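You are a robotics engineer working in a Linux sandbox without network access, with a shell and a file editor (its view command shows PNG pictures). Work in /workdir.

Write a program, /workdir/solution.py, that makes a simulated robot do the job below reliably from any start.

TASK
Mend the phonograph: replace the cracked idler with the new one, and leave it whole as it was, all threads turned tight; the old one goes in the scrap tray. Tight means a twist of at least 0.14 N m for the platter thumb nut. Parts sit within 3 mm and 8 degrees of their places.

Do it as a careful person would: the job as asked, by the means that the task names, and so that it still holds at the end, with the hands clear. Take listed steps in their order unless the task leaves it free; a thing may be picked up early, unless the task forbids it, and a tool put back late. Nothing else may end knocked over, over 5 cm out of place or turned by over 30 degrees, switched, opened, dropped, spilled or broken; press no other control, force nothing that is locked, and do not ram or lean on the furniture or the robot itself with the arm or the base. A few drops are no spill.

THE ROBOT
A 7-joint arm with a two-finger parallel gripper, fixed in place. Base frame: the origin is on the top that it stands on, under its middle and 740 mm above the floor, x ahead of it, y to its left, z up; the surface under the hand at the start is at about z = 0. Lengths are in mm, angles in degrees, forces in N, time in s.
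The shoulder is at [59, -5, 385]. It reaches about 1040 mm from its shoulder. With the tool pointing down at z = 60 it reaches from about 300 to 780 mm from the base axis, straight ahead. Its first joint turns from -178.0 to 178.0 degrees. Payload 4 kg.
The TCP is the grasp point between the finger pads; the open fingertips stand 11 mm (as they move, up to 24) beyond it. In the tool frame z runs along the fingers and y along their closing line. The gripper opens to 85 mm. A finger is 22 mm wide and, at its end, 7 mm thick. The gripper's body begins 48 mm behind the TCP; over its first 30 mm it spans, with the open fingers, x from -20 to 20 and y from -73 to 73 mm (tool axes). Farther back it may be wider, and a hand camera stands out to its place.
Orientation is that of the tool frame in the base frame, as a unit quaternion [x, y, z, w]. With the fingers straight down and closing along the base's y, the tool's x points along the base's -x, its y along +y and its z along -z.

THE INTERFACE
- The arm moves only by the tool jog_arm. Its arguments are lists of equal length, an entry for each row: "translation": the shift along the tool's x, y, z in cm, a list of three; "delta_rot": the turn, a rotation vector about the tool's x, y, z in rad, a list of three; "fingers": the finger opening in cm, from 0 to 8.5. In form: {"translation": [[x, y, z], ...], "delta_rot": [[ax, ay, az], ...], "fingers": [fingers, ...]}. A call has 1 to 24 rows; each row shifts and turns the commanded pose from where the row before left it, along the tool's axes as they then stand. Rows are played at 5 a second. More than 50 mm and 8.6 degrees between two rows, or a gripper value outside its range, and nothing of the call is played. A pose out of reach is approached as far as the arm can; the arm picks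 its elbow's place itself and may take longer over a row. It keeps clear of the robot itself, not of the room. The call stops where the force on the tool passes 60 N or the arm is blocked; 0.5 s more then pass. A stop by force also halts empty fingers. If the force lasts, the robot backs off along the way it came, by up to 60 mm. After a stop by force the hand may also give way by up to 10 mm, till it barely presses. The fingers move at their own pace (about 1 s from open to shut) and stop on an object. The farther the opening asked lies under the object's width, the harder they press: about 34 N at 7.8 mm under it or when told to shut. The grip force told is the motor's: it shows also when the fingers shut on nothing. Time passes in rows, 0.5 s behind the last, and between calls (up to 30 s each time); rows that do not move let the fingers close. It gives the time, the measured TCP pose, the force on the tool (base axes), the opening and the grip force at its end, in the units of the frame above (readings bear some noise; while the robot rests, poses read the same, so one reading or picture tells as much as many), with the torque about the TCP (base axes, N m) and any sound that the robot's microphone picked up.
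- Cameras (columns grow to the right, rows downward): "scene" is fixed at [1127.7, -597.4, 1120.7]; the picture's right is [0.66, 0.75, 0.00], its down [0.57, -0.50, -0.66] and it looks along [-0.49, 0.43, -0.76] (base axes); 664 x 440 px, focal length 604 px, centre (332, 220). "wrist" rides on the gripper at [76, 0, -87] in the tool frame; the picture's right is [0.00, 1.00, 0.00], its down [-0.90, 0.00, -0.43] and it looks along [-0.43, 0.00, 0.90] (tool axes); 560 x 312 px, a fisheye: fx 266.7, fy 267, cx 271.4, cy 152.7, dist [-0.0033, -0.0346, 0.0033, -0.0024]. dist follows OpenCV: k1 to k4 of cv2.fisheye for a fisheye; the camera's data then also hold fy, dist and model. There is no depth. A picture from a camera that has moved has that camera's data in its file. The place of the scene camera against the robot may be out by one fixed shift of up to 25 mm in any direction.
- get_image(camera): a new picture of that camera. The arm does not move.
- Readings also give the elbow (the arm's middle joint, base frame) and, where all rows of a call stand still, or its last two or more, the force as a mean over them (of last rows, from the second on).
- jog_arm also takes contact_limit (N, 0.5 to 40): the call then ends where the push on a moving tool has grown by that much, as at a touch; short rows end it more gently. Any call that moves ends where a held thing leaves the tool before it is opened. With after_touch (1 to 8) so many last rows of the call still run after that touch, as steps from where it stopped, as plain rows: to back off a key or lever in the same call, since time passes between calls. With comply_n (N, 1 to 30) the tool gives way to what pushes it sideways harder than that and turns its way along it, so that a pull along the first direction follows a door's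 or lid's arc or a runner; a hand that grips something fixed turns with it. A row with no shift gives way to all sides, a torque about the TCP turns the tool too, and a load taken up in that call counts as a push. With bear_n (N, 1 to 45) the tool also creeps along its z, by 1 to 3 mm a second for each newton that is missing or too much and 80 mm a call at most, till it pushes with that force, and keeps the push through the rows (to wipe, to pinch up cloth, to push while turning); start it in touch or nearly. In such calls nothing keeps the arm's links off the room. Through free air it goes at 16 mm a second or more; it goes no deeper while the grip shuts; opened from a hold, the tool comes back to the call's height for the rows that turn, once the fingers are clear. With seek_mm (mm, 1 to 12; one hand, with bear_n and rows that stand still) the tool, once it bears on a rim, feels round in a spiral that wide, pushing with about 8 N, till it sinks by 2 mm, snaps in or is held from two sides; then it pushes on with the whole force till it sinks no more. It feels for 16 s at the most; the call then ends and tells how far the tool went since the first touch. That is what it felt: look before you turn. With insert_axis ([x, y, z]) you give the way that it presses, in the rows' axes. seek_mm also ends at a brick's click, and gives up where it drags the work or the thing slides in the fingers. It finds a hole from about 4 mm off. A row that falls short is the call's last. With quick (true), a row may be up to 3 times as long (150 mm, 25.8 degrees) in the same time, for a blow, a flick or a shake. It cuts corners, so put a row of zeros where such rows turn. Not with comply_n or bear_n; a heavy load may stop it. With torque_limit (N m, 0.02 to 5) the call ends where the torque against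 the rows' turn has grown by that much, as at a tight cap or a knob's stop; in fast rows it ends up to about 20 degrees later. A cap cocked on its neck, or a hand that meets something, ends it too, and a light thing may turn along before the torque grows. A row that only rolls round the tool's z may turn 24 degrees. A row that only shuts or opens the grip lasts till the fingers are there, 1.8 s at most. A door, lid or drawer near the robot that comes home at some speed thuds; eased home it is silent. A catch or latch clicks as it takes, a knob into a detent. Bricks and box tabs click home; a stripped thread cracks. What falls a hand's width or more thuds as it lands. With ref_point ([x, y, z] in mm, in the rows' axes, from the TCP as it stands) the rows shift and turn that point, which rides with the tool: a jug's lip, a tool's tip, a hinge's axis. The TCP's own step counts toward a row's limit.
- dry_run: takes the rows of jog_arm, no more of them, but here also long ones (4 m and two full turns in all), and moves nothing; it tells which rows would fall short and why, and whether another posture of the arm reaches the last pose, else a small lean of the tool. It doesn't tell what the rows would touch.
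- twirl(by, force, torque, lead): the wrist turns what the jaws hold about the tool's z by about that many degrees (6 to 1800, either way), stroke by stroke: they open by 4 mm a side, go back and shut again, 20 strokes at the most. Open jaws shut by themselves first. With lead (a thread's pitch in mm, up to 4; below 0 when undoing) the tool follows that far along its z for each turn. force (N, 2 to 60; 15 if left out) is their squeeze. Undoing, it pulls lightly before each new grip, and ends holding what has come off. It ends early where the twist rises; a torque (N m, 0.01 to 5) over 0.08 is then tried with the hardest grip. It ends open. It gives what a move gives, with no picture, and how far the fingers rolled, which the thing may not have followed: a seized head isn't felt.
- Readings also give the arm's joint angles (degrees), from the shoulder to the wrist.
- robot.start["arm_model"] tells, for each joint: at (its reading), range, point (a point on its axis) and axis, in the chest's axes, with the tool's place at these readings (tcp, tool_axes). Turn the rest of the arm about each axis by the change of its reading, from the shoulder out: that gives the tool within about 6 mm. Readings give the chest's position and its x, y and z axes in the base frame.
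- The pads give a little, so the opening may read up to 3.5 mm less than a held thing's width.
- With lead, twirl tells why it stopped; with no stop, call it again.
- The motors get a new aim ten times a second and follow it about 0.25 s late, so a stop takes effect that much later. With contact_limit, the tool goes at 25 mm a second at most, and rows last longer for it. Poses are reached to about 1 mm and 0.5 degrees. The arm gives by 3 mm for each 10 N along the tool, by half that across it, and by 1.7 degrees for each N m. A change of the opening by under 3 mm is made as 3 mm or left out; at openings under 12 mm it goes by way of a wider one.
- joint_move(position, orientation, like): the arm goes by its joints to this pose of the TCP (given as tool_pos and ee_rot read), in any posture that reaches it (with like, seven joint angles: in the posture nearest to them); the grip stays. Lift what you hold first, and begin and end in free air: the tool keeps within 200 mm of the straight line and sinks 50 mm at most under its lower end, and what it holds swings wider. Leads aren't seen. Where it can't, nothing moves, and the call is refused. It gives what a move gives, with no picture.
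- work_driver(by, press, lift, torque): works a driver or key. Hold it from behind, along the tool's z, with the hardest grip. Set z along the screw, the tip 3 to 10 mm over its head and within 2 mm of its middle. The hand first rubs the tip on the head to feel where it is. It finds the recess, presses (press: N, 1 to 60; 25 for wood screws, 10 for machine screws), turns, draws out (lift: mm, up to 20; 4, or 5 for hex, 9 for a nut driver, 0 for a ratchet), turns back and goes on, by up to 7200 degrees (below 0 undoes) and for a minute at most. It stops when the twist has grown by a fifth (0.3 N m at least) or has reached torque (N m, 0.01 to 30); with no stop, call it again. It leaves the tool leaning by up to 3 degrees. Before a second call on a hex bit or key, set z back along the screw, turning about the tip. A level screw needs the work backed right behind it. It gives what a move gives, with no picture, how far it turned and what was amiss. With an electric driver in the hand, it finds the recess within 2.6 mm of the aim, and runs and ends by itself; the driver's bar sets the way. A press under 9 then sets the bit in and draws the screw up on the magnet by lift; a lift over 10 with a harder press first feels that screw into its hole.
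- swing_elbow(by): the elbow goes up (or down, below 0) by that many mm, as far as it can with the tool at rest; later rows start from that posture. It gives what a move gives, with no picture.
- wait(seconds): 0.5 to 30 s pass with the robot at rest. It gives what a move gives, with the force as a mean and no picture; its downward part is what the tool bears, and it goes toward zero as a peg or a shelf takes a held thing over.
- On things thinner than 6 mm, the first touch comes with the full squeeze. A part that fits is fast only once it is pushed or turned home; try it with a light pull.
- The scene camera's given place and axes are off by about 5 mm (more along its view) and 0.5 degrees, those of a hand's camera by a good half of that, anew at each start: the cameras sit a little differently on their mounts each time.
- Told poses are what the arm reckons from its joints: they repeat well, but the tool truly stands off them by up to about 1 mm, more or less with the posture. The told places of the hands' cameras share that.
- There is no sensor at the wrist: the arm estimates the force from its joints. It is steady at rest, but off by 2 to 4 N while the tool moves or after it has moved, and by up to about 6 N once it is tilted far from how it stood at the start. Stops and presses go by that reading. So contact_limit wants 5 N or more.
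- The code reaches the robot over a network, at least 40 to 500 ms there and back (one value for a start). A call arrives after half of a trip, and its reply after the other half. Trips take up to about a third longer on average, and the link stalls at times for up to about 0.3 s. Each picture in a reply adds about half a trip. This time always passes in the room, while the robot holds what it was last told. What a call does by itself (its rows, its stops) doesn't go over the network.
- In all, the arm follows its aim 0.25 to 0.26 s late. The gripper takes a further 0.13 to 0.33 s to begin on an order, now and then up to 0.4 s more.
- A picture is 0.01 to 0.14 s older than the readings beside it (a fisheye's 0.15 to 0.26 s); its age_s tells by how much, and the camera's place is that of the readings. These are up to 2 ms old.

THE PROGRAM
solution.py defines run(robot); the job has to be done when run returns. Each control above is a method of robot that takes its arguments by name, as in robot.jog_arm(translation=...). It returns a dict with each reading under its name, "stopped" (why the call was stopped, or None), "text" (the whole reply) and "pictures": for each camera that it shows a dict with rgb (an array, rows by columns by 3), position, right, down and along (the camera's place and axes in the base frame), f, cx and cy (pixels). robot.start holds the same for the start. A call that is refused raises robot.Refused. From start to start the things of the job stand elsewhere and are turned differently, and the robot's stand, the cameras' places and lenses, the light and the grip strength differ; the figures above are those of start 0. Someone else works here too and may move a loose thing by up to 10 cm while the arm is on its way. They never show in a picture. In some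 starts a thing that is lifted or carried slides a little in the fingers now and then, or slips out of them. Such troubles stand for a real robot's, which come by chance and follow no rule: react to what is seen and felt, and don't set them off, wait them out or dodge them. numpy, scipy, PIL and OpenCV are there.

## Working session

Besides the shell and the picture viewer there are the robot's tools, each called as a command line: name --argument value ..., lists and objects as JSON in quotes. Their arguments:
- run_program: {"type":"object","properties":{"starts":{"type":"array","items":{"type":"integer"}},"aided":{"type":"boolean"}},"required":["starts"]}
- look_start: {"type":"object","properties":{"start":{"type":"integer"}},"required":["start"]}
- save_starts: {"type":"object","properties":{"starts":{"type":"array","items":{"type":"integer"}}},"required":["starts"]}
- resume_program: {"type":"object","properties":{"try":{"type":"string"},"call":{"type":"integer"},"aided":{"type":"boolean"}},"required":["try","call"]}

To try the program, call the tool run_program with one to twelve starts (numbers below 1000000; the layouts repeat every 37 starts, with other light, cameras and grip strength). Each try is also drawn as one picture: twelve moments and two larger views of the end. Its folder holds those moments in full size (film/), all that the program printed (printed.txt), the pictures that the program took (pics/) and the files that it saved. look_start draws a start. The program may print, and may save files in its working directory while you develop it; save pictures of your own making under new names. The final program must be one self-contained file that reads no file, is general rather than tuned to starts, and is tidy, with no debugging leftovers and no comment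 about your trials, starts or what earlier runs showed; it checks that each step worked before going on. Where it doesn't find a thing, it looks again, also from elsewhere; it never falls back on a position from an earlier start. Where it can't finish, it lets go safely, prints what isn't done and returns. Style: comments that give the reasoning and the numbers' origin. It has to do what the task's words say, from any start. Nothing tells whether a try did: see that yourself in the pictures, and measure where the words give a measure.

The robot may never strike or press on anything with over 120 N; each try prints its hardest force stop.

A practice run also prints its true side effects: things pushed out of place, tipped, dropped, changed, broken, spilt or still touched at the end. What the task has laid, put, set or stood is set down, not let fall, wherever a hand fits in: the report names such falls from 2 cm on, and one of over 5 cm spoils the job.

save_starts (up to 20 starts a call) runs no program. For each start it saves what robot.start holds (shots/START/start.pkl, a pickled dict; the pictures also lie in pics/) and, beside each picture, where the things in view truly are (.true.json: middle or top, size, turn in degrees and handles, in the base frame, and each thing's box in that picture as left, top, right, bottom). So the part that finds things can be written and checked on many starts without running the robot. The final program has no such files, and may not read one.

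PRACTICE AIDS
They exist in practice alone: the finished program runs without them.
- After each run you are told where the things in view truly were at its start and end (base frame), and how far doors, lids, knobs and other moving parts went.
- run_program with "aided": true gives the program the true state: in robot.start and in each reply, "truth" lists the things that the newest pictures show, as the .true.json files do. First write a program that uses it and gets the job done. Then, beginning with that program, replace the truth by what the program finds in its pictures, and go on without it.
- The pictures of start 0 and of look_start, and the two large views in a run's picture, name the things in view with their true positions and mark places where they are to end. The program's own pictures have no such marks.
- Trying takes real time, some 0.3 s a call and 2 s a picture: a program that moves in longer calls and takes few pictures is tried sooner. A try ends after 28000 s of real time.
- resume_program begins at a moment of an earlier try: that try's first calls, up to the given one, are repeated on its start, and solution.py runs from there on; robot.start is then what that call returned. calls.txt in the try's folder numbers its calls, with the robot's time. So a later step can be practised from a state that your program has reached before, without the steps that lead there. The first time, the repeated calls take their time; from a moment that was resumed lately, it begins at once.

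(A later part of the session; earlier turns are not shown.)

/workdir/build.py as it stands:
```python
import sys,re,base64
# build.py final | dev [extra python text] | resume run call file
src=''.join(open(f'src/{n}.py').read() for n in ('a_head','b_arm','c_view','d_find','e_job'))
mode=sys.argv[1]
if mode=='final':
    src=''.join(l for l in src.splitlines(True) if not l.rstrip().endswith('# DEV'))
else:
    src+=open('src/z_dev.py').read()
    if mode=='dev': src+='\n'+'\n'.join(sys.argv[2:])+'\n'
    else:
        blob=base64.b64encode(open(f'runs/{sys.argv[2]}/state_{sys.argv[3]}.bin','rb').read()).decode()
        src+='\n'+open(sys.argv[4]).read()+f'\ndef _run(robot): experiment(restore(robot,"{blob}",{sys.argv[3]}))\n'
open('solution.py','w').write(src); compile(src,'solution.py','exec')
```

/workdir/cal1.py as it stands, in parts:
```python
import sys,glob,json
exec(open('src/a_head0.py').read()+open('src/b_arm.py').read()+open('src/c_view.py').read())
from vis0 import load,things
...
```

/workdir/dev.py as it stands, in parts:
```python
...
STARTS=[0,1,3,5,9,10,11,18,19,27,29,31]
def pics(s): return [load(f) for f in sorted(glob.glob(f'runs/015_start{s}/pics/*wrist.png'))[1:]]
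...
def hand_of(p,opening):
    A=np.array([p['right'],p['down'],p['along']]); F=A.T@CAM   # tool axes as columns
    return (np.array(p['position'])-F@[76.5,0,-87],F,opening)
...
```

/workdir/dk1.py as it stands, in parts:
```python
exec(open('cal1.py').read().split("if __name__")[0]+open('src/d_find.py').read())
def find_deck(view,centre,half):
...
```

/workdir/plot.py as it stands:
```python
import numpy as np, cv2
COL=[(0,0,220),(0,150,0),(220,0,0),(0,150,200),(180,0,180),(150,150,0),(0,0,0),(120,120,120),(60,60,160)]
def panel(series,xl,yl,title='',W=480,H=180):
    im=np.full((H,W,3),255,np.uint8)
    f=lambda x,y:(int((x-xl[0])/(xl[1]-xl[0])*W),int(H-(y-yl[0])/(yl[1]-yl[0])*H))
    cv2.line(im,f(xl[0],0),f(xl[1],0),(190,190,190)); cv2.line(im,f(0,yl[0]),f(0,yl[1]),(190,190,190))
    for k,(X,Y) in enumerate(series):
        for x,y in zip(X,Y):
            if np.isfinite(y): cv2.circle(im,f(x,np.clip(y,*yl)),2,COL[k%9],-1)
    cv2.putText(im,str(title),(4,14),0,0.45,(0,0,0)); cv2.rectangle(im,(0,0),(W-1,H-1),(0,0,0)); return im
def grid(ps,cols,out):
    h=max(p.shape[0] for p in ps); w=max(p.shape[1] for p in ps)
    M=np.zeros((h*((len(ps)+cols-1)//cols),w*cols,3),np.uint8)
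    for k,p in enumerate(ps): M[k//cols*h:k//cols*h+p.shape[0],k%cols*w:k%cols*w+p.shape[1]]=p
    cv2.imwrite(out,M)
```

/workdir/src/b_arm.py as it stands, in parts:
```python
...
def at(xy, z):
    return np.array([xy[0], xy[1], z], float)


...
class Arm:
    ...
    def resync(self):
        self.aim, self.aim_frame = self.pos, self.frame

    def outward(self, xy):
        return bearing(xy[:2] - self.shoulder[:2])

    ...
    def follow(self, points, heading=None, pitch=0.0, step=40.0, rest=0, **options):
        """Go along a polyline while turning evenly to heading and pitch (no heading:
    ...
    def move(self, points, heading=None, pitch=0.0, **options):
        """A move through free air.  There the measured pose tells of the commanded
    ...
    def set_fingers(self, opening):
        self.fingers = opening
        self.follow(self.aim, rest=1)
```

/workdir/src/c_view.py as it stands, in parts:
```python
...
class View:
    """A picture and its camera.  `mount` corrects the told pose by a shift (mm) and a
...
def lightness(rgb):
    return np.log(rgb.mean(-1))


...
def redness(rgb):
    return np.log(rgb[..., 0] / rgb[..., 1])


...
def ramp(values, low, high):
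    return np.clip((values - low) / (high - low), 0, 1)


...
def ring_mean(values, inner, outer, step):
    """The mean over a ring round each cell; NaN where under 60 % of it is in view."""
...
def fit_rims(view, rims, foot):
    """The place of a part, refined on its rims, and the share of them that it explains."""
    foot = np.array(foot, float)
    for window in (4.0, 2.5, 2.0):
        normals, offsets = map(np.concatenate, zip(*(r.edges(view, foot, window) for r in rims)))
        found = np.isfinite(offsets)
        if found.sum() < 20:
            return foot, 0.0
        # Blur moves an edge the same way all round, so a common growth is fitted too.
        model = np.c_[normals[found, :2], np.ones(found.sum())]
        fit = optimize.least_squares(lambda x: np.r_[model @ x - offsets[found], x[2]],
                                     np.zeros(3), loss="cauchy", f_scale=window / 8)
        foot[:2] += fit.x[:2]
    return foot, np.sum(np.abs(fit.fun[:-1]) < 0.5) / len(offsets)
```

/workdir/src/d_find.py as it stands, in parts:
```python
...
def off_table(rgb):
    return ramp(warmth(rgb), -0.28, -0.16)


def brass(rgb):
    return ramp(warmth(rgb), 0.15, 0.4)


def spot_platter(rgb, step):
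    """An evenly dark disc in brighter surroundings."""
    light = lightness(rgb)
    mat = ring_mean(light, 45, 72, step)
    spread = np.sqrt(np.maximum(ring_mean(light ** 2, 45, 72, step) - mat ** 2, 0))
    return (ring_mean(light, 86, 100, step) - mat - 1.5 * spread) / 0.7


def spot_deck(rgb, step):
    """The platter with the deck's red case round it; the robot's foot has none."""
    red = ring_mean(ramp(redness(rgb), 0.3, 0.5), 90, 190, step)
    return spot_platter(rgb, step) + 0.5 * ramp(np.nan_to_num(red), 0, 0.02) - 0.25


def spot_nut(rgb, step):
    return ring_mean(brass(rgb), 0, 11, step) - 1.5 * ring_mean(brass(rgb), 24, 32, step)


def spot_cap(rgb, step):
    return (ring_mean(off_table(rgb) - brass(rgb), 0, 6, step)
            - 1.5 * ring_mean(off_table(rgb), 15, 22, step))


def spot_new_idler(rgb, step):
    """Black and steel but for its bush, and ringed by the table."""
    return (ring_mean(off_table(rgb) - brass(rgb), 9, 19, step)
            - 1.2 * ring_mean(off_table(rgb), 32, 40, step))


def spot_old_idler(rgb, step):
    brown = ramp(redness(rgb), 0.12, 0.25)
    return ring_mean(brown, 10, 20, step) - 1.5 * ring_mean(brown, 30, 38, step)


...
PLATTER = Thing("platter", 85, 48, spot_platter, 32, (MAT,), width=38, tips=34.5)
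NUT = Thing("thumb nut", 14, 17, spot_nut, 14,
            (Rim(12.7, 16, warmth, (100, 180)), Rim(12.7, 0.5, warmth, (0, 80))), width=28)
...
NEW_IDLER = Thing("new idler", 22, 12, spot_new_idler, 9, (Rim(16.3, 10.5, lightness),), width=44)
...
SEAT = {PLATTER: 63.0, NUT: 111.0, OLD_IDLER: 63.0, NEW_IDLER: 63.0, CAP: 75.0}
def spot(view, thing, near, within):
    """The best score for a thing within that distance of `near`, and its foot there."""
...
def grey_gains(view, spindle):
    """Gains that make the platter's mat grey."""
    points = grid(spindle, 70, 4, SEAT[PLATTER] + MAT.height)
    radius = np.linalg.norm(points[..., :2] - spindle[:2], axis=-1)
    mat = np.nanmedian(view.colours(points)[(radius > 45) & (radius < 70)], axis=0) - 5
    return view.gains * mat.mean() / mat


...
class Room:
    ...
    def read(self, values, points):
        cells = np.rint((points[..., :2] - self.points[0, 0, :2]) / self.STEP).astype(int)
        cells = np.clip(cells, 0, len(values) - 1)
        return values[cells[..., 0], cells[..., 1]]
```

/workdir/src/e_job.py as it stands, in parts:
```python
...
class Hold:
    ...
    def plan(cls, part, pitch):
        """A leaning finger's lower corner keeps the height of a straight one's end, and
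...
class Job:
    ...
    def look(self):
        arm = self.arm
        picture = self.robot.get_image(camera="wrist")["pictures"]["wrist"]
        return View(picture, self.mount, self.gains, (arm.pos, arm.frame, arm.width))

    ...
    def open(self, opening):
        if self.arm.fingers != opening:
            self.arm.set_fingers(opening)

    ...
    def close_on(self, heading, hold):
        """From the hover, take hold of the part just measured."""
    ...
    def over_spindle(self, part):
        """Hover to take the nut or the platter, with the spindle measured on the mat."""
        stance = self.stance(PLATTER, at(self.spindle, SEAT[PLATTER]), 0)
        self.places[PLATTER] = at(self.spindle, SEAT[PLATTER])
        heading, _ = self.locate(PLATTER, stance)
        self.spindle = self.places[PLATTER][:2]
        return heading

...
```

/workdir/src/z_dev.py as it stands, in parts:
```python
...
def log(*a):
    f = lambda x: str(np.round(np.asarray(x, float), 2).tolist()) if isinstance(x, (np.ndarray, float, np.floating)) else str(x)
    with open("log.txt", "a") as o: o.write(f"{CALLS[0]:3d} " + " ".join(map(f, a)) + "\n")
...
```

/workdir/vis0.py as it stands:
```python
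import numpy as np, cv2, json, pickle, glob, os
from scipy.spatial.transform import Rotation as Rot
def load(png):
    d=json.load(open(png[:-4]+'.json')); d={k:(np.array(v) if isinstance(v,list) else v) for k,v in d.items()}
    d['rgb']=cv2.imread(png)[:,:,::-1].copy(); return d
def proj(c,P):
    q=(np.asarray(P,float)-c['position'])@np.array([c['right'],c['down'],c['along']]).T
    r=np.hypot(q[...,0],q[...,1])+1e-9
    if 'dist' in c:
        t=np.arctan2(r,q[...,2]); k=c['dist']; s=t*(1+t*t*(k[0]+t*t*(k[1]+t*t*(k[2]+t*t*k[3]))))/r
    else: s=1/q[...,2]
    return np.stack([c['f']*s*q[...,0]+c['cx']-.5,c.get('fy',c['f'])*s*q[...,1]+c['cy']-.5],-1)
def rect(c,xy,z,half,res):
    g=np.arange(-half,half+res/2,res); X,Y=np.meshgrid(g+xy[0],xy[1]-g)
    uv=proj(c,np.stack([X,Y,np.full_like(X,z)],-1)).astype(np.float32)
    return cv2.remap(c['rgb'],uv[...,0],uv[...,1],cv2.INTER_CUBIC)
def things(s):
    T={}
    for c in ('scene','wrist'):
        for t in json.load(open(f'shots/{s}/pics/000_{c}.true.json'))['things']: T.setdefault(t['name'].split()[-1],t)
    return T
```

View /workdir/v/a.png

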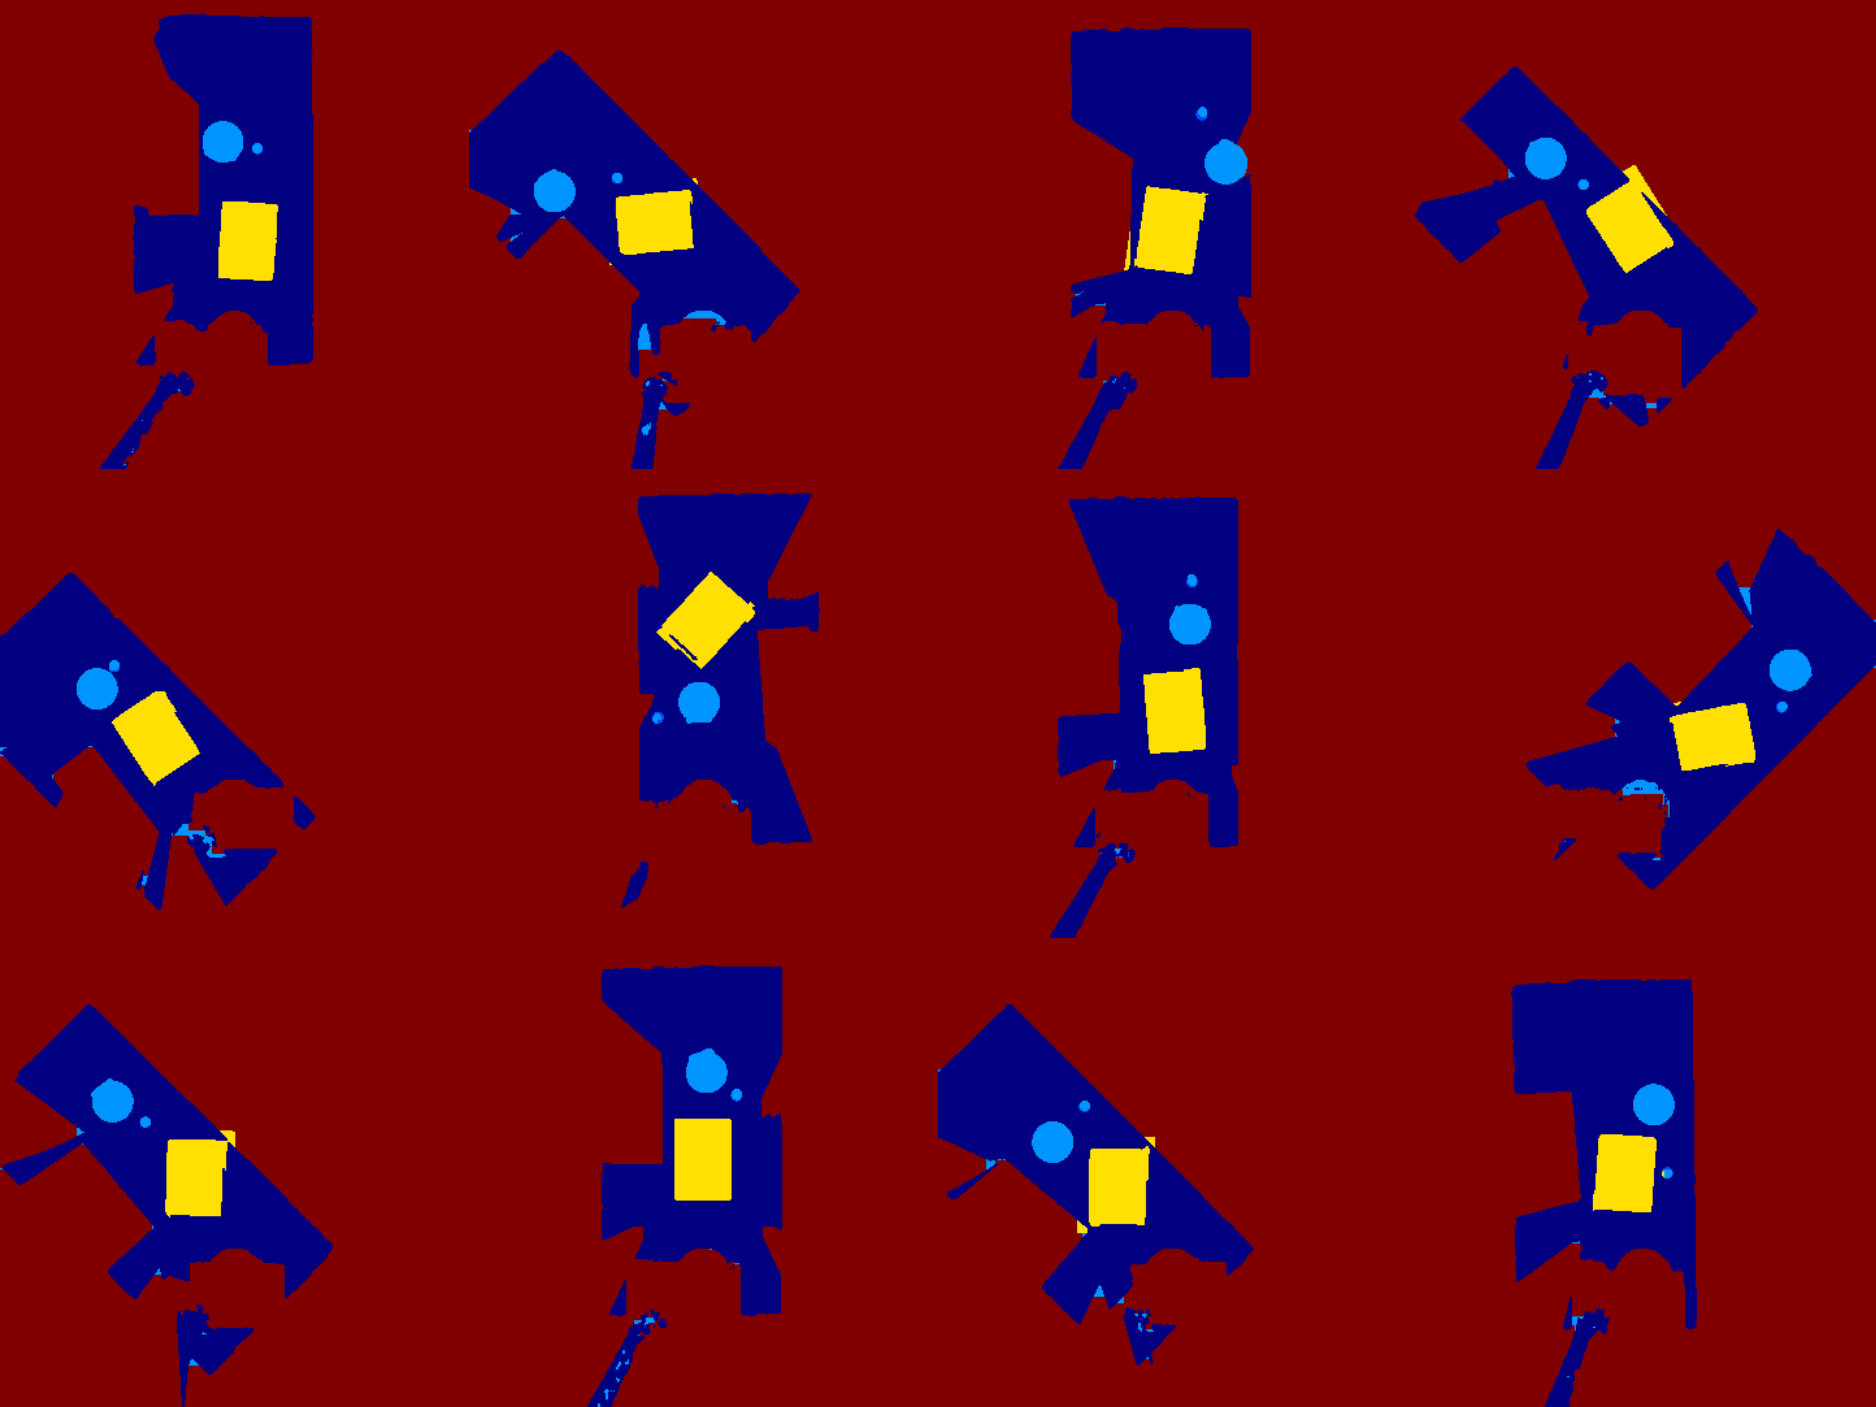

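```bash
cd /workdir && cat >> src/b_arm.py <<'EOF'

    def roll(self, degrees, step=20.0, **options):
        """Turn about the tool's own z, clockwise from above for a positive angle."""
        count = int(np.ceil(abs(degrees) / step))
        self.reply = self.robot.jog_arm(
            translation=[[0, 0, 0]] * count, delta_rot=[[0, 0, np.radians(degrees / count)]] * count,
            fingers=[self.fingers / 10] * count, **options)
        if self.reply["stopped"]:
            self.resync()
            return False
        self.aim_frame = self.aim_frame @ Rot.from_euler("z", degrees, degrees=True).as_matrix()
        return True
EOF
cat > exp.py <<'EOF'
def experiment(job):
    arm=job.arm
    heading = job.over_spindle(NUT)
    job.places[NUT] = at(job.spindle, SEAT[NUT])
    job.open(NUT.width + 16)
    job.close_on(heading, Hold.plan(NUT, 0))
    def st(tag): log(tag,arm.pos,arm.force,np.array(arm.reply['moment']),arm.width,'j3,j7',arm.reply['joint angles'][2],arm.reply['joint angles'][6],arm.reply['stopped'],arm.reply['time_s'])
    out=arm.outward(job.spindle); z=arm.aim[2]
    for k in range(11):
        job.open(38)
        arm.move(at(job.spindle,z+0.4),out-140); st('back')
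        arm.set_fingers(0); st('shut')
        for j in range(2):
            arm.roll(-140); st('roll')
        z+=280/360
        job.look()
        if k>=6:
            p=arm.aim.copy()
            free=arm.follow(p+[0,0,6],step=2,contact_limit=8); st('pull')
            if free: break
            arm.move(p)
    job.look()
EOF
python build.py resume 016_start10 36 exp.py
```

```text
(no output)
```

resume_program --try "016_start10" --call 36 --aided true

```text
start 10: the program ran to its end; ended at 230 s after 58 calls; force stops 0; side effects: ph nut is still touched; picture: runs/017_start10/film.png
truly, at the start (base frame, mm): phonograph deck middle [712.0, -11.0, 61.0], turned 138.0 degrees; new idler middle [341.0, 183.0, 6.0], turned -93.0 degrees; phonograph platter middle [734.0, -31.0, 87.0], turned 138.0 degrees; platter thumb nut middle [734.0, -31.0, 120.0], turned 138.0 degrees; scrap tray top [403.0, 21.0, 4.0], turned 2.0 degrees; phonograph leaflet middle [477.0, -316.0, 133.0], turned -176.0 degrees; scrap tray middle [403.0, 21.0, 11.0], turned 2.0 degrees
truly, at the end (base frame, mm): phonograph deck middle [712.0, -11.0, 61.0], turned 138.0 degrees; new idler middle [341.0, 183.0, 6.0], turned -93.0 degrees; phonograph platter middle [734.0, -31.0, 87.0], turned 138.0 degrees; platter thumb nut middle [734.0, -31.0, 125.0], turned -62.0 degrees; scrap tray top [403.0, 21.0, 4.0], turned 2.0 degrees; scrap tray middle [403.0, 21.0, 11.0], turned 2.0 degrees; phonograph leaflet middle [477.0, -316.0, 133.0], turned -176.0 degrees
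```

```bash
cd /workdir; ls runs | tail -3; cut -c1-230 runs/017_start10/log.txt | sed 's/the force on the tool changed.*got/TOUCH/'
```

```text
016_start0
016_start10
017_start10
 39    truth [(['new', 'idler'], [341.0, 183.0, 6.0], 0), (['phonograph', 'platter'], [734.0, -31.0, 87.0], 0), (['thumb', 'nut'], [734.0, -31.0, 120.0], 0), (['scrap', 'tray'], [403.0, 21.0, 4.0], None), (['scrap', 'tray'], [403.
 39 best platter 0.76 [730.66, -35.89, 63.0]
 39 locate platter [734.24, -35.15, 63.0] 0.44 last [734.66, -31.89, 63.0] tcp [733.6, -32.3, 174.3] -2.71 0 [-1.9, 63.0, 3.0, 44.0, -2.8, 73.3, 1.3]
 41    truth [(['new', 'idler'], [341.0, 183.0, 6.0], 0), (['phonograph', 'platter'], [734.0, -31.0, 87.0], 0), (['thumb', 'nut'], [734.0, -31.0, 120.0], 0), (['scrap', 'tray'], [403.0, 21.0, 4.0], None), (['scrap', 'tray'], [403.
 41 best platter 0.75 [730.24, -35.15, 63.0]
 41 locate platter [734.42, -32.1, 63.0] 1.0 last [734.24, -35.15, 63.0] tcp [733.5, -34.7, 174.4] -2.71 0 [-2.1, 63.0, 3.0, 44.0, -2.8, 73.3, 1.5]
 44 grip thumb nut [734.5, -31.3, 137.5] 27.8 [0.2, 0.5, 0.2] 30.5
 46 back [734.6, -32.1, 136.5] [0.0, -1.2, -0.4] [0.04, -0.02, 0.05] 38.1 j3,j7 29.1 -127.4 None 95.5
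 47 shut [734.1, -31.6, 136.9] [-2.2, 0.1, 0.5] [0.14, 0.01, 0.04] 27.8 j3,j7 29.0 -127.3 None 97.4
 48 roll [734.6, -31.3, 137.3] [-1.0, 1.0, -0.9] [0.07, -0.02, 0.15] 27.8 j3,j7 -53.7 -20.6 None 100.2
 49 roll [734.0, -31.2, 137.5] [-2.4, 0.8, -0.5] [0.23, 0.05, -0.03] 27.8 j3,j7 -68.5 116.2 None 103.8
 50    truth [(['new', 'idler'], [341.0, 183.0, 6.0], 0), (['phonograph', 'platter'], [734.0, -31.0, 87.0], 0), (['thumb', 'nut'], [734.0, -31.0, 121.0], 0), (['scrap', 'tray'], [403.0, 21.0, 4.0], None), (['scrap', 'tray'], [403.
 53 back [734.3, -31.3, 136.6] [-0.1, -0.7, -0.9] [-0.09, 0.19, 0.22] 37.7 j3,j7 -34.8 -154.5 None 115.2
 54 shut [734.0, -31.5, 136.6] [-1.2, -0.5, -0.7] [0.19, 0.38, 0.22] 28.1 j3,j7 -34.8 -154.4 None 117.2
 55 roll [734.8, -31.3, 136.8] [1.1, 1.7, -0.9] [-0.33, -0.03, 0.02] 28.1 j3,j7 -57.1 -21.2 None 120.5
 56 roll [733.9, -31.2, 137.5] [-1.0, 2.1, -1.0] [0.0, 0.0, 0.15] 28.1 j3,j7 -72.7 115.5 None 123.8
 57    truth [(['new', 'idler'], [341.0, 183.0, 6.0], 0), (['phonograph', 'platter'], [734.0, -31.0, 87.0], 0), (['thumb', 'nut'], [734.0, -31.0, 121.0], 0), (['scrap', 'tray'], [403.0, 21.0, 4.0], None), (['scrap', 'tray'], [403.
 60 back [734.8, -32.3, 137.1] [-0.4, -1.7, -1.2] [0.13, 0.03, 0.15] 37.7 j3,j7 -39.5 -156.0 None 135.3
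 61 shut [734.3, -31.5, 137.3] [-2.5, -0.1, 0.2] [0.14, 0.05, 0.16] 27.8 j3,j7 -39.5 -156.1 None 137.0
 62 roll [734.4, -31.5, 137.6] [-3.3, 1.5, -0.1] [-0.11, 0.1, -0.05] 27.8 j3,j7 -60.9 -22.3 None 140.3
 63 roll [734.4, -31.2, 138.0] [-4.0, 0.9, 1.1] [-0.06, 0.11, -0.04] 27.8 j3,j7 -74.7 114.8 None 143.7
 64    truth [(['new', 'idler'], [341.0, 183.0, 6.0], 0), (['phonograph', 'platter'], [734.0, -31.0, 87.0], 0), (['thumb', 'nut'], [734.0, -31.0, 122.0], 0), (['scrap', 'tray'], [403.0, 21.0, 4.0], None), (['scrap', 'tray'], [403.
 67 back [735.0, -31.9, 137.1] [-0.8, -0.8, -0.6] [0.04, -0.06, 0.23] 37.7 j3,j7 -44.0 -157.9 None 156.0
 68 shut [734.5, -31.3, 137.4] [-2.6, 0.7, -0.4] [0.06, 0.01, 0.23] 28.1 j3,j7 -44.1 -157.7 None 157.9
 69 roll [734.2, -31.4, 137.8] [-3.3, -0.2, 0.7] [0.21, 0.06, 0.01] 28.1 j3,j7 -64.7 -23.3 None 161.2
 70 roll [734.2, -31.5, 137.9] [-5.2, 1.7, 0.6] [-0.07, -0.26, 0.06] 28.1 j3,j7 -76.8 114.7 None 164.6
 71    truth [(['new', 'idler'], [341.0, 183.0, 6.0], 0), (['phonograph', 'platter'], [734.0, -31.0, 87.0], 0), (['thumb', 'nut'], [734.0, -31.0, 123.0], 0), (['scrap', 'tray'], [403.0, 21.0, 4.0], None), (['scrap', 'tray'], [403.
 74 back [734.6, -31.6, 140.6] [-0.8, -1.3, -0.9] [-0.09, -0.05, 0.08] 38.1 j3,j7 -49.9 -159.6 None 176.6
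 75 shut [734.4, -31.1, 140.6] [-1.7, -0.4, -0.5] [-0.03, 0.03, 0.05] 27.8 j3,j7 -49.9 -159.6 None 178.5
 76 roll [734.2, -31.2, 141.0] [-2.7, 0.9, -0.8] [0.01, -0.08, 0.08] 27.8 j3,j7 -66.4 -23.4 None 181.9
 77 roll [734.3, -31.4, 141.3] [-3.7, 1.9, 1.0] [-0.07, 0.19, 0.11] 27.8 j3,j7 -79.1 114.2 None 185.3
 78    truth [(['new', 'idler'], [341.0, 183.0, 6.0], 0), (['phonograph', 'platter'], [734.0, -31.0, 87.0], 0), (['thumb', 'nut'], [734.0, -31.0, 124.0], 0), (['scrap', 'tray'], [403.0, 21.0, 4.0], None), (['scrap', 'tray'], [403.
 81 back [734.6, -32.5, 140.8] [-1.9, -0.6, -0.2] [-0.17, -0.2, 0.08] 38.1 j3,j7 -54.5 -161.2 None 197.2
 82 shut [733.8, -31.7, 140.8] [-3.5, 1.0, 0.7] [-0.14, -0.16, 0.06] 27.8 j3,j7 -54.6 -161.1 None 199.2
 83 roll [734.7, -31.4, 141.2] [1.0, 0.2, 1.3] [0.17, -0.13, 0.13] 27.8 j3,j7 -69.9 -24.7 None 202.5
 84 roll [733.8, -31.2, 141.5] [-2.1, -0.2, 3.0] [0.35, 0.05, 0.12] 27.8 j3,j7 -81.4 113.7 None 205.9
 85    truth [(['new', 'idler'], [341.0, 183.0, 6.0], 0), (['phonograph', 'platter'], [734.0, -31.0, 87.0], 0), (['thumb', 'nut'], [734.0, -31.0, 125.0], 0), (['scrap', 'tray'], [403.0, 21.0, 4.0], None), (['scrap', 'tray'], [403.
 88 back [734.7, -31.6, 140.3] [-0.9, -1.5, -1.4] [0.05, -0.04, 0.16] 37.7 j3,j7 -59.6 -162.0 None 218.2
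 89 shut [734.3, -31.4, 140.5] [-2.7, -0.5, -0.7] [0.13, 0.0, 0.16] 28.1 j3,j7 -59.6 -161.8 None 220.1
 90 roll [734.5, -31.4, 140.9] [-3.9, 1.6, -0.4] [-0.18, 0.07, 0.18] 28.1 j3,j7 -74.0 -24.6 None 223.5
 91 roll [734.2, -31.2, 141.4] [-2.9, 0.4, 0.0] [0.17, 0.19, 0.07] 28.1 j3,j7 -83.4 114.4 None 226.9
 92    truth [(['new', 'idler'], [341.0, 183.0, 6.0], 0), (['phonograph', 'platter'], [734.0, -31.0, 87.0], 0), (['thumb', 'nut'], [734.0, -31.0, 125.0], 0), (['scrap', 'tray'], [403.0, 21.0, 4.0], None), (['scrap', 'tray'], [403.
 93 pull [734.2, -31.2, 141.4] [0.7, 0.6, -8.8] [0.18, 0.09, 0.06] 28.1 j3,j7 -83.2 114.4 None 229.1
 94    truth [(['new', 'idler'], [341.0, 183.0, 6.0], 0), (['phonograph', 'platter'], [734.0, -31.0, 87.0], 0), (['thumb', 'nut'], [734.0, -31.0, 125.0], 0), (['scrap', 'tray'], [403.0, 21.0, 4.0], None), (['scrap', 'tray'], [403.
```

```bash
cd /workdir && python - <<'EOF'
s=open('src/d_find.py').read()
a=s.index('def spot_platter'); b=s.index('def spot_nut')
s=s[:a]+'''def spot_deck(rgb, step):
    """The platter's mat, an evenly dark disc on the cream plate, with the deck's red
    case round it; the robot's dark foot has no red near."""
    light = lightness(rgb)
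    mat = ring_mean(light, 45, 72, step)
    spread = np.sqrt(np.maximum(ring_mean(light ** 2, 45, 72, step) - mat ** 2, 0))
    red = ring_mean(ramp(redness(rgb), 0.3, 0.5), 90, 190, step)
    return ((ring_mean(light, 86, 100, step) - mat - 1.5 * spread) / 0.7
            + 0.5 * ramp(np.nan_to_num(red), 0, 0.02) - 0.25)


def spot_platter(rgb, step):
    return ring_mean(off_table(rgb), 40, 83, step) - ring_mean(off_table(rgb), 88, 108, step)


'''+s[b:]
a=s.index('def spot_new_idler'); b=s.index('def spot_old_idler')
s=s[:a]+'''def spot_new_idler(rgb, step):
    """Black and steel but for its bush, with a tyre darker than the table round it."""
    island = (ring_mean(off_table(rgb) - brass(rgb), 9, 19, step)
              - ring_mean(off_table(rgb), 32, 40, step))
    tyre = ring_mean(lightness(rgb), 30, 38, step) - ring_mean(lightness(rgb), 17, 23, step)
    return 0.65 * island + 0.35 * ramp(tyre, 0.1, 0.35)


'''+s[b:]
open('src/d_find.py','w').write(s)
s=open('src/c_view.py').read()
s=s.replace("for window in (4.0, 2.5, 2.0):","for window in (max(4.0, rims[0].radius / 7), 3.0, 2.0):")
open('src/c_view.py','w').write(s)
EOF
cat > t2.py <<'EOF'
from dev import *
for s in STARTS:
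    T=things(s); P=pics(s); V=[View(p,hand=hand_of(p,85)) for p in P]
    g=grey_gains(V[1],at(T['nut']['centre'],0))
    for v in V: v.gains=g
    tr=np.array(T['idler']['centre'])
    r=[spot(v,NEW_IDLER,np.array([60,0,0.]),950) for v in V[:3]+V[9:]]
    print(s,' '.join(f'{a:.2f}/{np.linalg.norm((b-tr)[:2]):.0f}' for a,b in r))
G=np.array([.87,1.03,1.14]); fs=sorted(glob.glob('runs/016_start10/pics/*wrist.png'))[1:]
print([ (round(a,2),int(np.linalg.norm(b[:2]-[341,183]))) for a,b in [spot(View(load(f),gains=G,hand=hand_of(load(f),85)),NEW_IDLER,np.array([60,0,0.]),950) for f in fs[:5]+fs[11:16]]])
G=np.array([.94,1.01,1.06]); M=np.r_[-0.94, 1.06, -1.01,np.radians([-0.21, -0.4, -0.0])]
for f in sorted(glob.glob('runs/016_start0/pics/*wrist.png'))[-10:]:
    p=load(f); v=View(p,M,G,hand_of(p,54)); a,b=spot(v,PLATTER,np.array([330,220,0.]),200); print(round(a,2),b,fit_rims(v,PLATTER.rims,b))
EOF
python t2.py
```

```text
0 0.98/2 0.57/693 0.98/7 0.93/4 0.98/3
1 0.96/4 0.43/400 0.99/3 0.99/5 0.98/3
3 0.97/6 0.58/846 0.95/15
5 0.97/3 0.53/664 0.60/668 0.99/3 0.98/3
9 0.96/5 0.69/557 0.96/4 0.87/6 0.93/3
10 0.74/11 0.50/730 0.60/455
11 0.98/2 0.56/840 0.99/3
18 0.99/1 0.55/743 0.98/5 0.97/3 0.99/1
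19 0.98/4 0.57/779 0.99/4 0.99/2 0.99/4
27 0.98/1 0.55/662 0.98/3
29 0.99/8 0.70/618 0.99/3 1.00/4 0.99/2
31 0.64/349 0.81/4 0.75/2 0.97/4 0.87/4
[(np.float32(0.68), 8), (np.float32(0.52), 451), (np.float32(0.53), 800), (np.float32(0.72), 9), (np.float32(0.41), 492), (np.float32(0.44), 491), (np.float32(0.74), 9), (np.float32(0.5), 726), (np.float32(0.46), 436), (np.float32(0.71), 9)]
0.97 [332. 222.   0.] (array([329.9442399 , 220.68615817,   0.        ]), np.float64(1.0))
0.97 [332. 222.   0.] (array([329.98683718, 221.34791444,   0.        ]), np.float64(0.9833333333333333))
0.96 [332. 222.   0.] (array([330.08598002, 220.47350382,   0.        ]), np.float64(1.0))
0.97 [332. 222.   0.] (array([329.99458644, 221.08898642,   0.        ]), np.float64(1.0))
0.97 [332. 222.   0.] (array([329.92492149, 220.98572716,   0.        ]), np.float64(1.0))
0.96 [332. 218.   0.] (array([329.79225319, 221.1045004 ,   0.        ]), np.float64(0.95))
0.95 [332. 222.   0.] (array([330.18402305, 220.6752912 ,   0.        ]), np.float64(0.9821428571428571))
0.96 [332. 218.   0.] (array([330.15564993, 220.99516591,   0.        ]), np.float64(0.8833333333333333))
0.97 [332. 222.   0.] (array([329.99672521, 220.99968169,   0.        ]), np.float64(0.95))
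0.96 [332. 222.   0.] (array([329.98882974, 221.18086911,   0.        ]), np.float64(1.0))
```

```bash
cd /workdir && ls && wc -l src/* && cat src/a_head.py src/b_arm.py
```

```text
build.py
cal1.py
col2.py
dev.py
dk1.py
ex1.py
exp.py
lib0.py
mm.py
mont.py
pics
plot.py
rim1.py
rm1.py
runs
shots
solution.py
src
start0
t1.py
t2.py
tab.py
v
vis0.py
zoom.py
   15 src/a_head.py
    6 src/a_head0.py
  145 src/b_arm.py
  145 src/c_view.py
  191 src/d_find.py
  462 src/e_job.py
   55 src/z_dev.py
 1019 total
"""Replace the cracked idler of a phonograph."""

from dataclasses import dataclass

import cv2
import numpy as np
from scipy import ndimage, optimize
from scipy.spatial.transform import Rotation as Rot

OPEN = 85.0


class Trouble(Exception):
    """A step that did not work."""


# ------------------------------------------------------------------- the arm

def unit(degrees):
    return np.array([np.cos(np.radians(degrees)), np.sin(np.radians(degrees))])


def bearing(v):
    return float(np.degrees(np.arctan2(v[1], v[0])))


def wrap(degrees):
    return (degrees + 180) % 360 - 180


def at(xy, z):
    return np.array([xy[0], xy[1], z], float)


def tool_frame(heading, pitch=0.0):
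    """Fingers down, the camera on the side of `heading`.  `pitch` swings the
    fingertips to that side about the closing line, which stays level: a part
    taken at some pitch stays upright at any heading while the pitch is kept."""
    return Rot.from_euler("ZYX", [heading, -pitch, 180], degrees=True).as_matrix()


def split_frame(frame):
    """A tool frame as a heading and a lean (a level rotation vector)."""
    axis = np.cross([0, 0, -1.0], frame[:, 2])
    size = np.linalg.norm(axis)
    lean = axis * (np.arctan2(size, -frame[2, 2]) / max(size, 1e-9))
    return bearing(Rot.from_rotvec(-lean).apply(frame[:, 0])), lean


def tip_reach(opening):
    """How far the fingertips stand beyond the TCP, measured by touching the table."""
    return float(np.interp(opening, [0, 16, 28, 44, 60, 85], [24.2, 24.4, 23.7, 21.9, 18.9, 11]))


class Arm:
    """Moves in the base frame.  Rows add to the commanded pose, not to the measured
    one (which scatters round it by 0.3 mm), so the commanded pose is kept here."""

    def __init__(self, robot):
        self.robot = robot
        self.reply = robot.start
        self.fingers = OPEN
        model = robot.start["arm_model"]
        joints = np.array(model["point"])
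        self.shoulder = at(joints[0], joints[1][2]) + robot.start["chest position"]
        self.hand_length = np.linalg.norm(joints[5] - model["tcp"])
        upper, fore = np.linalg.norm(joints[3] - joints[1]), np.linalg.norm(joints[5] - joints[3])
        # Shoulder-to-wrist spans with the elbow 22 degrees from straight and 2 from folded.
        bends = np.radians([model["range"][3][1] - 2, 22])
        self.spans = np.sqrt(upper ** 2 + fore ** 2 + 2 * upper * fore * np.cos(bends))
        self.resync()

    pos = property(lambda self: np.array(self.reply["tool_pos"], float))
    frame = property(lambda self: Rot.from_quat(self.reply["ee_rot"]).as_matrix())
    force = property(lambda self: np.array(self.reply["wrist_force"], float))
    width = property(lambda self: self.reply["grip_width"])

    def resync(self):
        self.aim, self.aim_frame = self.pos, self.frame

    def outward(self, xy):
        return bearing(xy[:2] - self.shoulder[:2])

    def reaches(self, point, heading, pitch):
        wrist = point - self.hand_length * tool_frame(heading, pitch)[:, 2]
        return self.spans[0] <= np.linalg.norm(wrist - self.shoulder) <= self.spans[1]

    def routine(self, name, **arguments):
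        """Run one of the robot's own routines; it leaves the command at the tool."""
        self.reply = getattr(self.robot, name)(**arguments)
        self.resync()
        return self.reply

    def unfold(self, point, heading):
        """Go by the joints into the plain posture: elbow up, in the plane of the reach."""
        azimuth = self.outward(point)
        self.routine("joint_move", position=point.tolist(),
                     orientation=Rot.from_matrix(tool_frame(heading)).as_quat().tolist(),
                     like=[azimuth, 25, 0, 95, 0, 60, wrap(heading - azimuth)])

    def follow(self, points, heading=None, pitch=0.0, step=40.0, rest=0, **options):
        """Go along a polyline while turning evenly to heading and pitch (no heading:
        keep the frame).  Returns False where the robot cut the move short."""
        points = np.vstack([self.aim, points])
        along = np.r_[0, np.cumsum(np.linalg.norm(np.diff(points, axis=0), axis=1))]
        first, lean = split_frame(self.aim_frame)
        turn, swing = 0.0, np.zeros(3)
        if heading is not None:
            # The last joint has +-175 degrees about "camera outward": turn the way
            # that keeps it in there, which is not always the shorter one.
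            last_joint = self.reply["joint angles"][6]
            roll = last_joint + wrap(first - self.outward(points[0]) - last_joint)
            azimuth = self.outward(points[-1])
            turn = wrap(heading - azimuth) - roll + wrap(azimuth - self.outward(points[0]))
            swing = split_frame(tool_frame(heading, pitch))[1] - lean
        # A row may turn 8.6 degrees at most.
        angle = abs(turn) + np.degrees(np.linalg.norm(swing))
        count = int(max(1, np.ceil(along[-1] / step), np.ceil(angle / 8)))
        shares = np.r_[np.linspace(0, 1, count + 1), np.ones(rest)]
        path = np.array([np.interp(shares * along[-1], along, c) for c in points.T]).T
        frames = [Rot.from_rotvec(lean + s * swing).as_matrix() @ tool_frame(first + s * turn)
                  for s in shares]
        for begin in range(0, len(shares) - 1, 24):
            rows = range(begin, min(begin + 24, len(shares) - 1))
            self.reply = self.robot.jog_arm(
                translation=[(frames[i].T @ (path[i + 1] - path[i]) / 10).tolist() for i in rows],
                delta_rot=[Rot.from_matrix(frames[i].T @ frames[i + 1]).as_rotvec().tolist()
                           for i in rows],
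                fingers=[self.fingers / 10] * len(rows), **options)
            if self.reply["stopped"] or "out of reach" in self.reply["text"]:
                self.resync()
                return False
        self.aim, self.aim_frame = path[-1], frames[-1]
        return True

    def move(self, points, heading=None, pitch=0.0, **options):
        """A move through free air.  There the measured pose tells of the commanded
        one, so part of the gap is booked against the command: this wears off the
        error that each resync brings in."""
        if not self.follow(points, heading, pitch, **options):
            raise Trouble(f"a move fell short: {self.reply['stopped'] or 'out of reach'}")
        self.aim = self.aim + 0.4 * (self.pos - self.aim)
        gap = Rot.from_matrix(self.frame @ self.aim_frame.T).as_rotvec()
        self.aim_frame = Rot.from_rotvec(0.4 * gap).as_matrix() @ self.aim_frame

    def set_fingers(self, opening):
        self.fingers = opening
        self.follow(self.aim, rest=1)

    def roll(self, degrees, step=20.0, **options):
        """Turn about the tool's own z, clockwise from above for a positive angle."""
        count = int(np.ceil(abs(degrees) / step))
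        self.reply = self.robot.jog_arm(
            translation=[[0, 0, 0]] * count, delta_rot=[[0, 0, np.radians(degrees / count)]] * count,
            fingers=[self.fingers / 10] * count, **options)
        if self.reply["stopped"]:
            self.resync()
            return False
        self.aim_frame = self.aim_frame @ Rot.from_euler("z", degrees, degrees=True).as_matrix()
        return True
```

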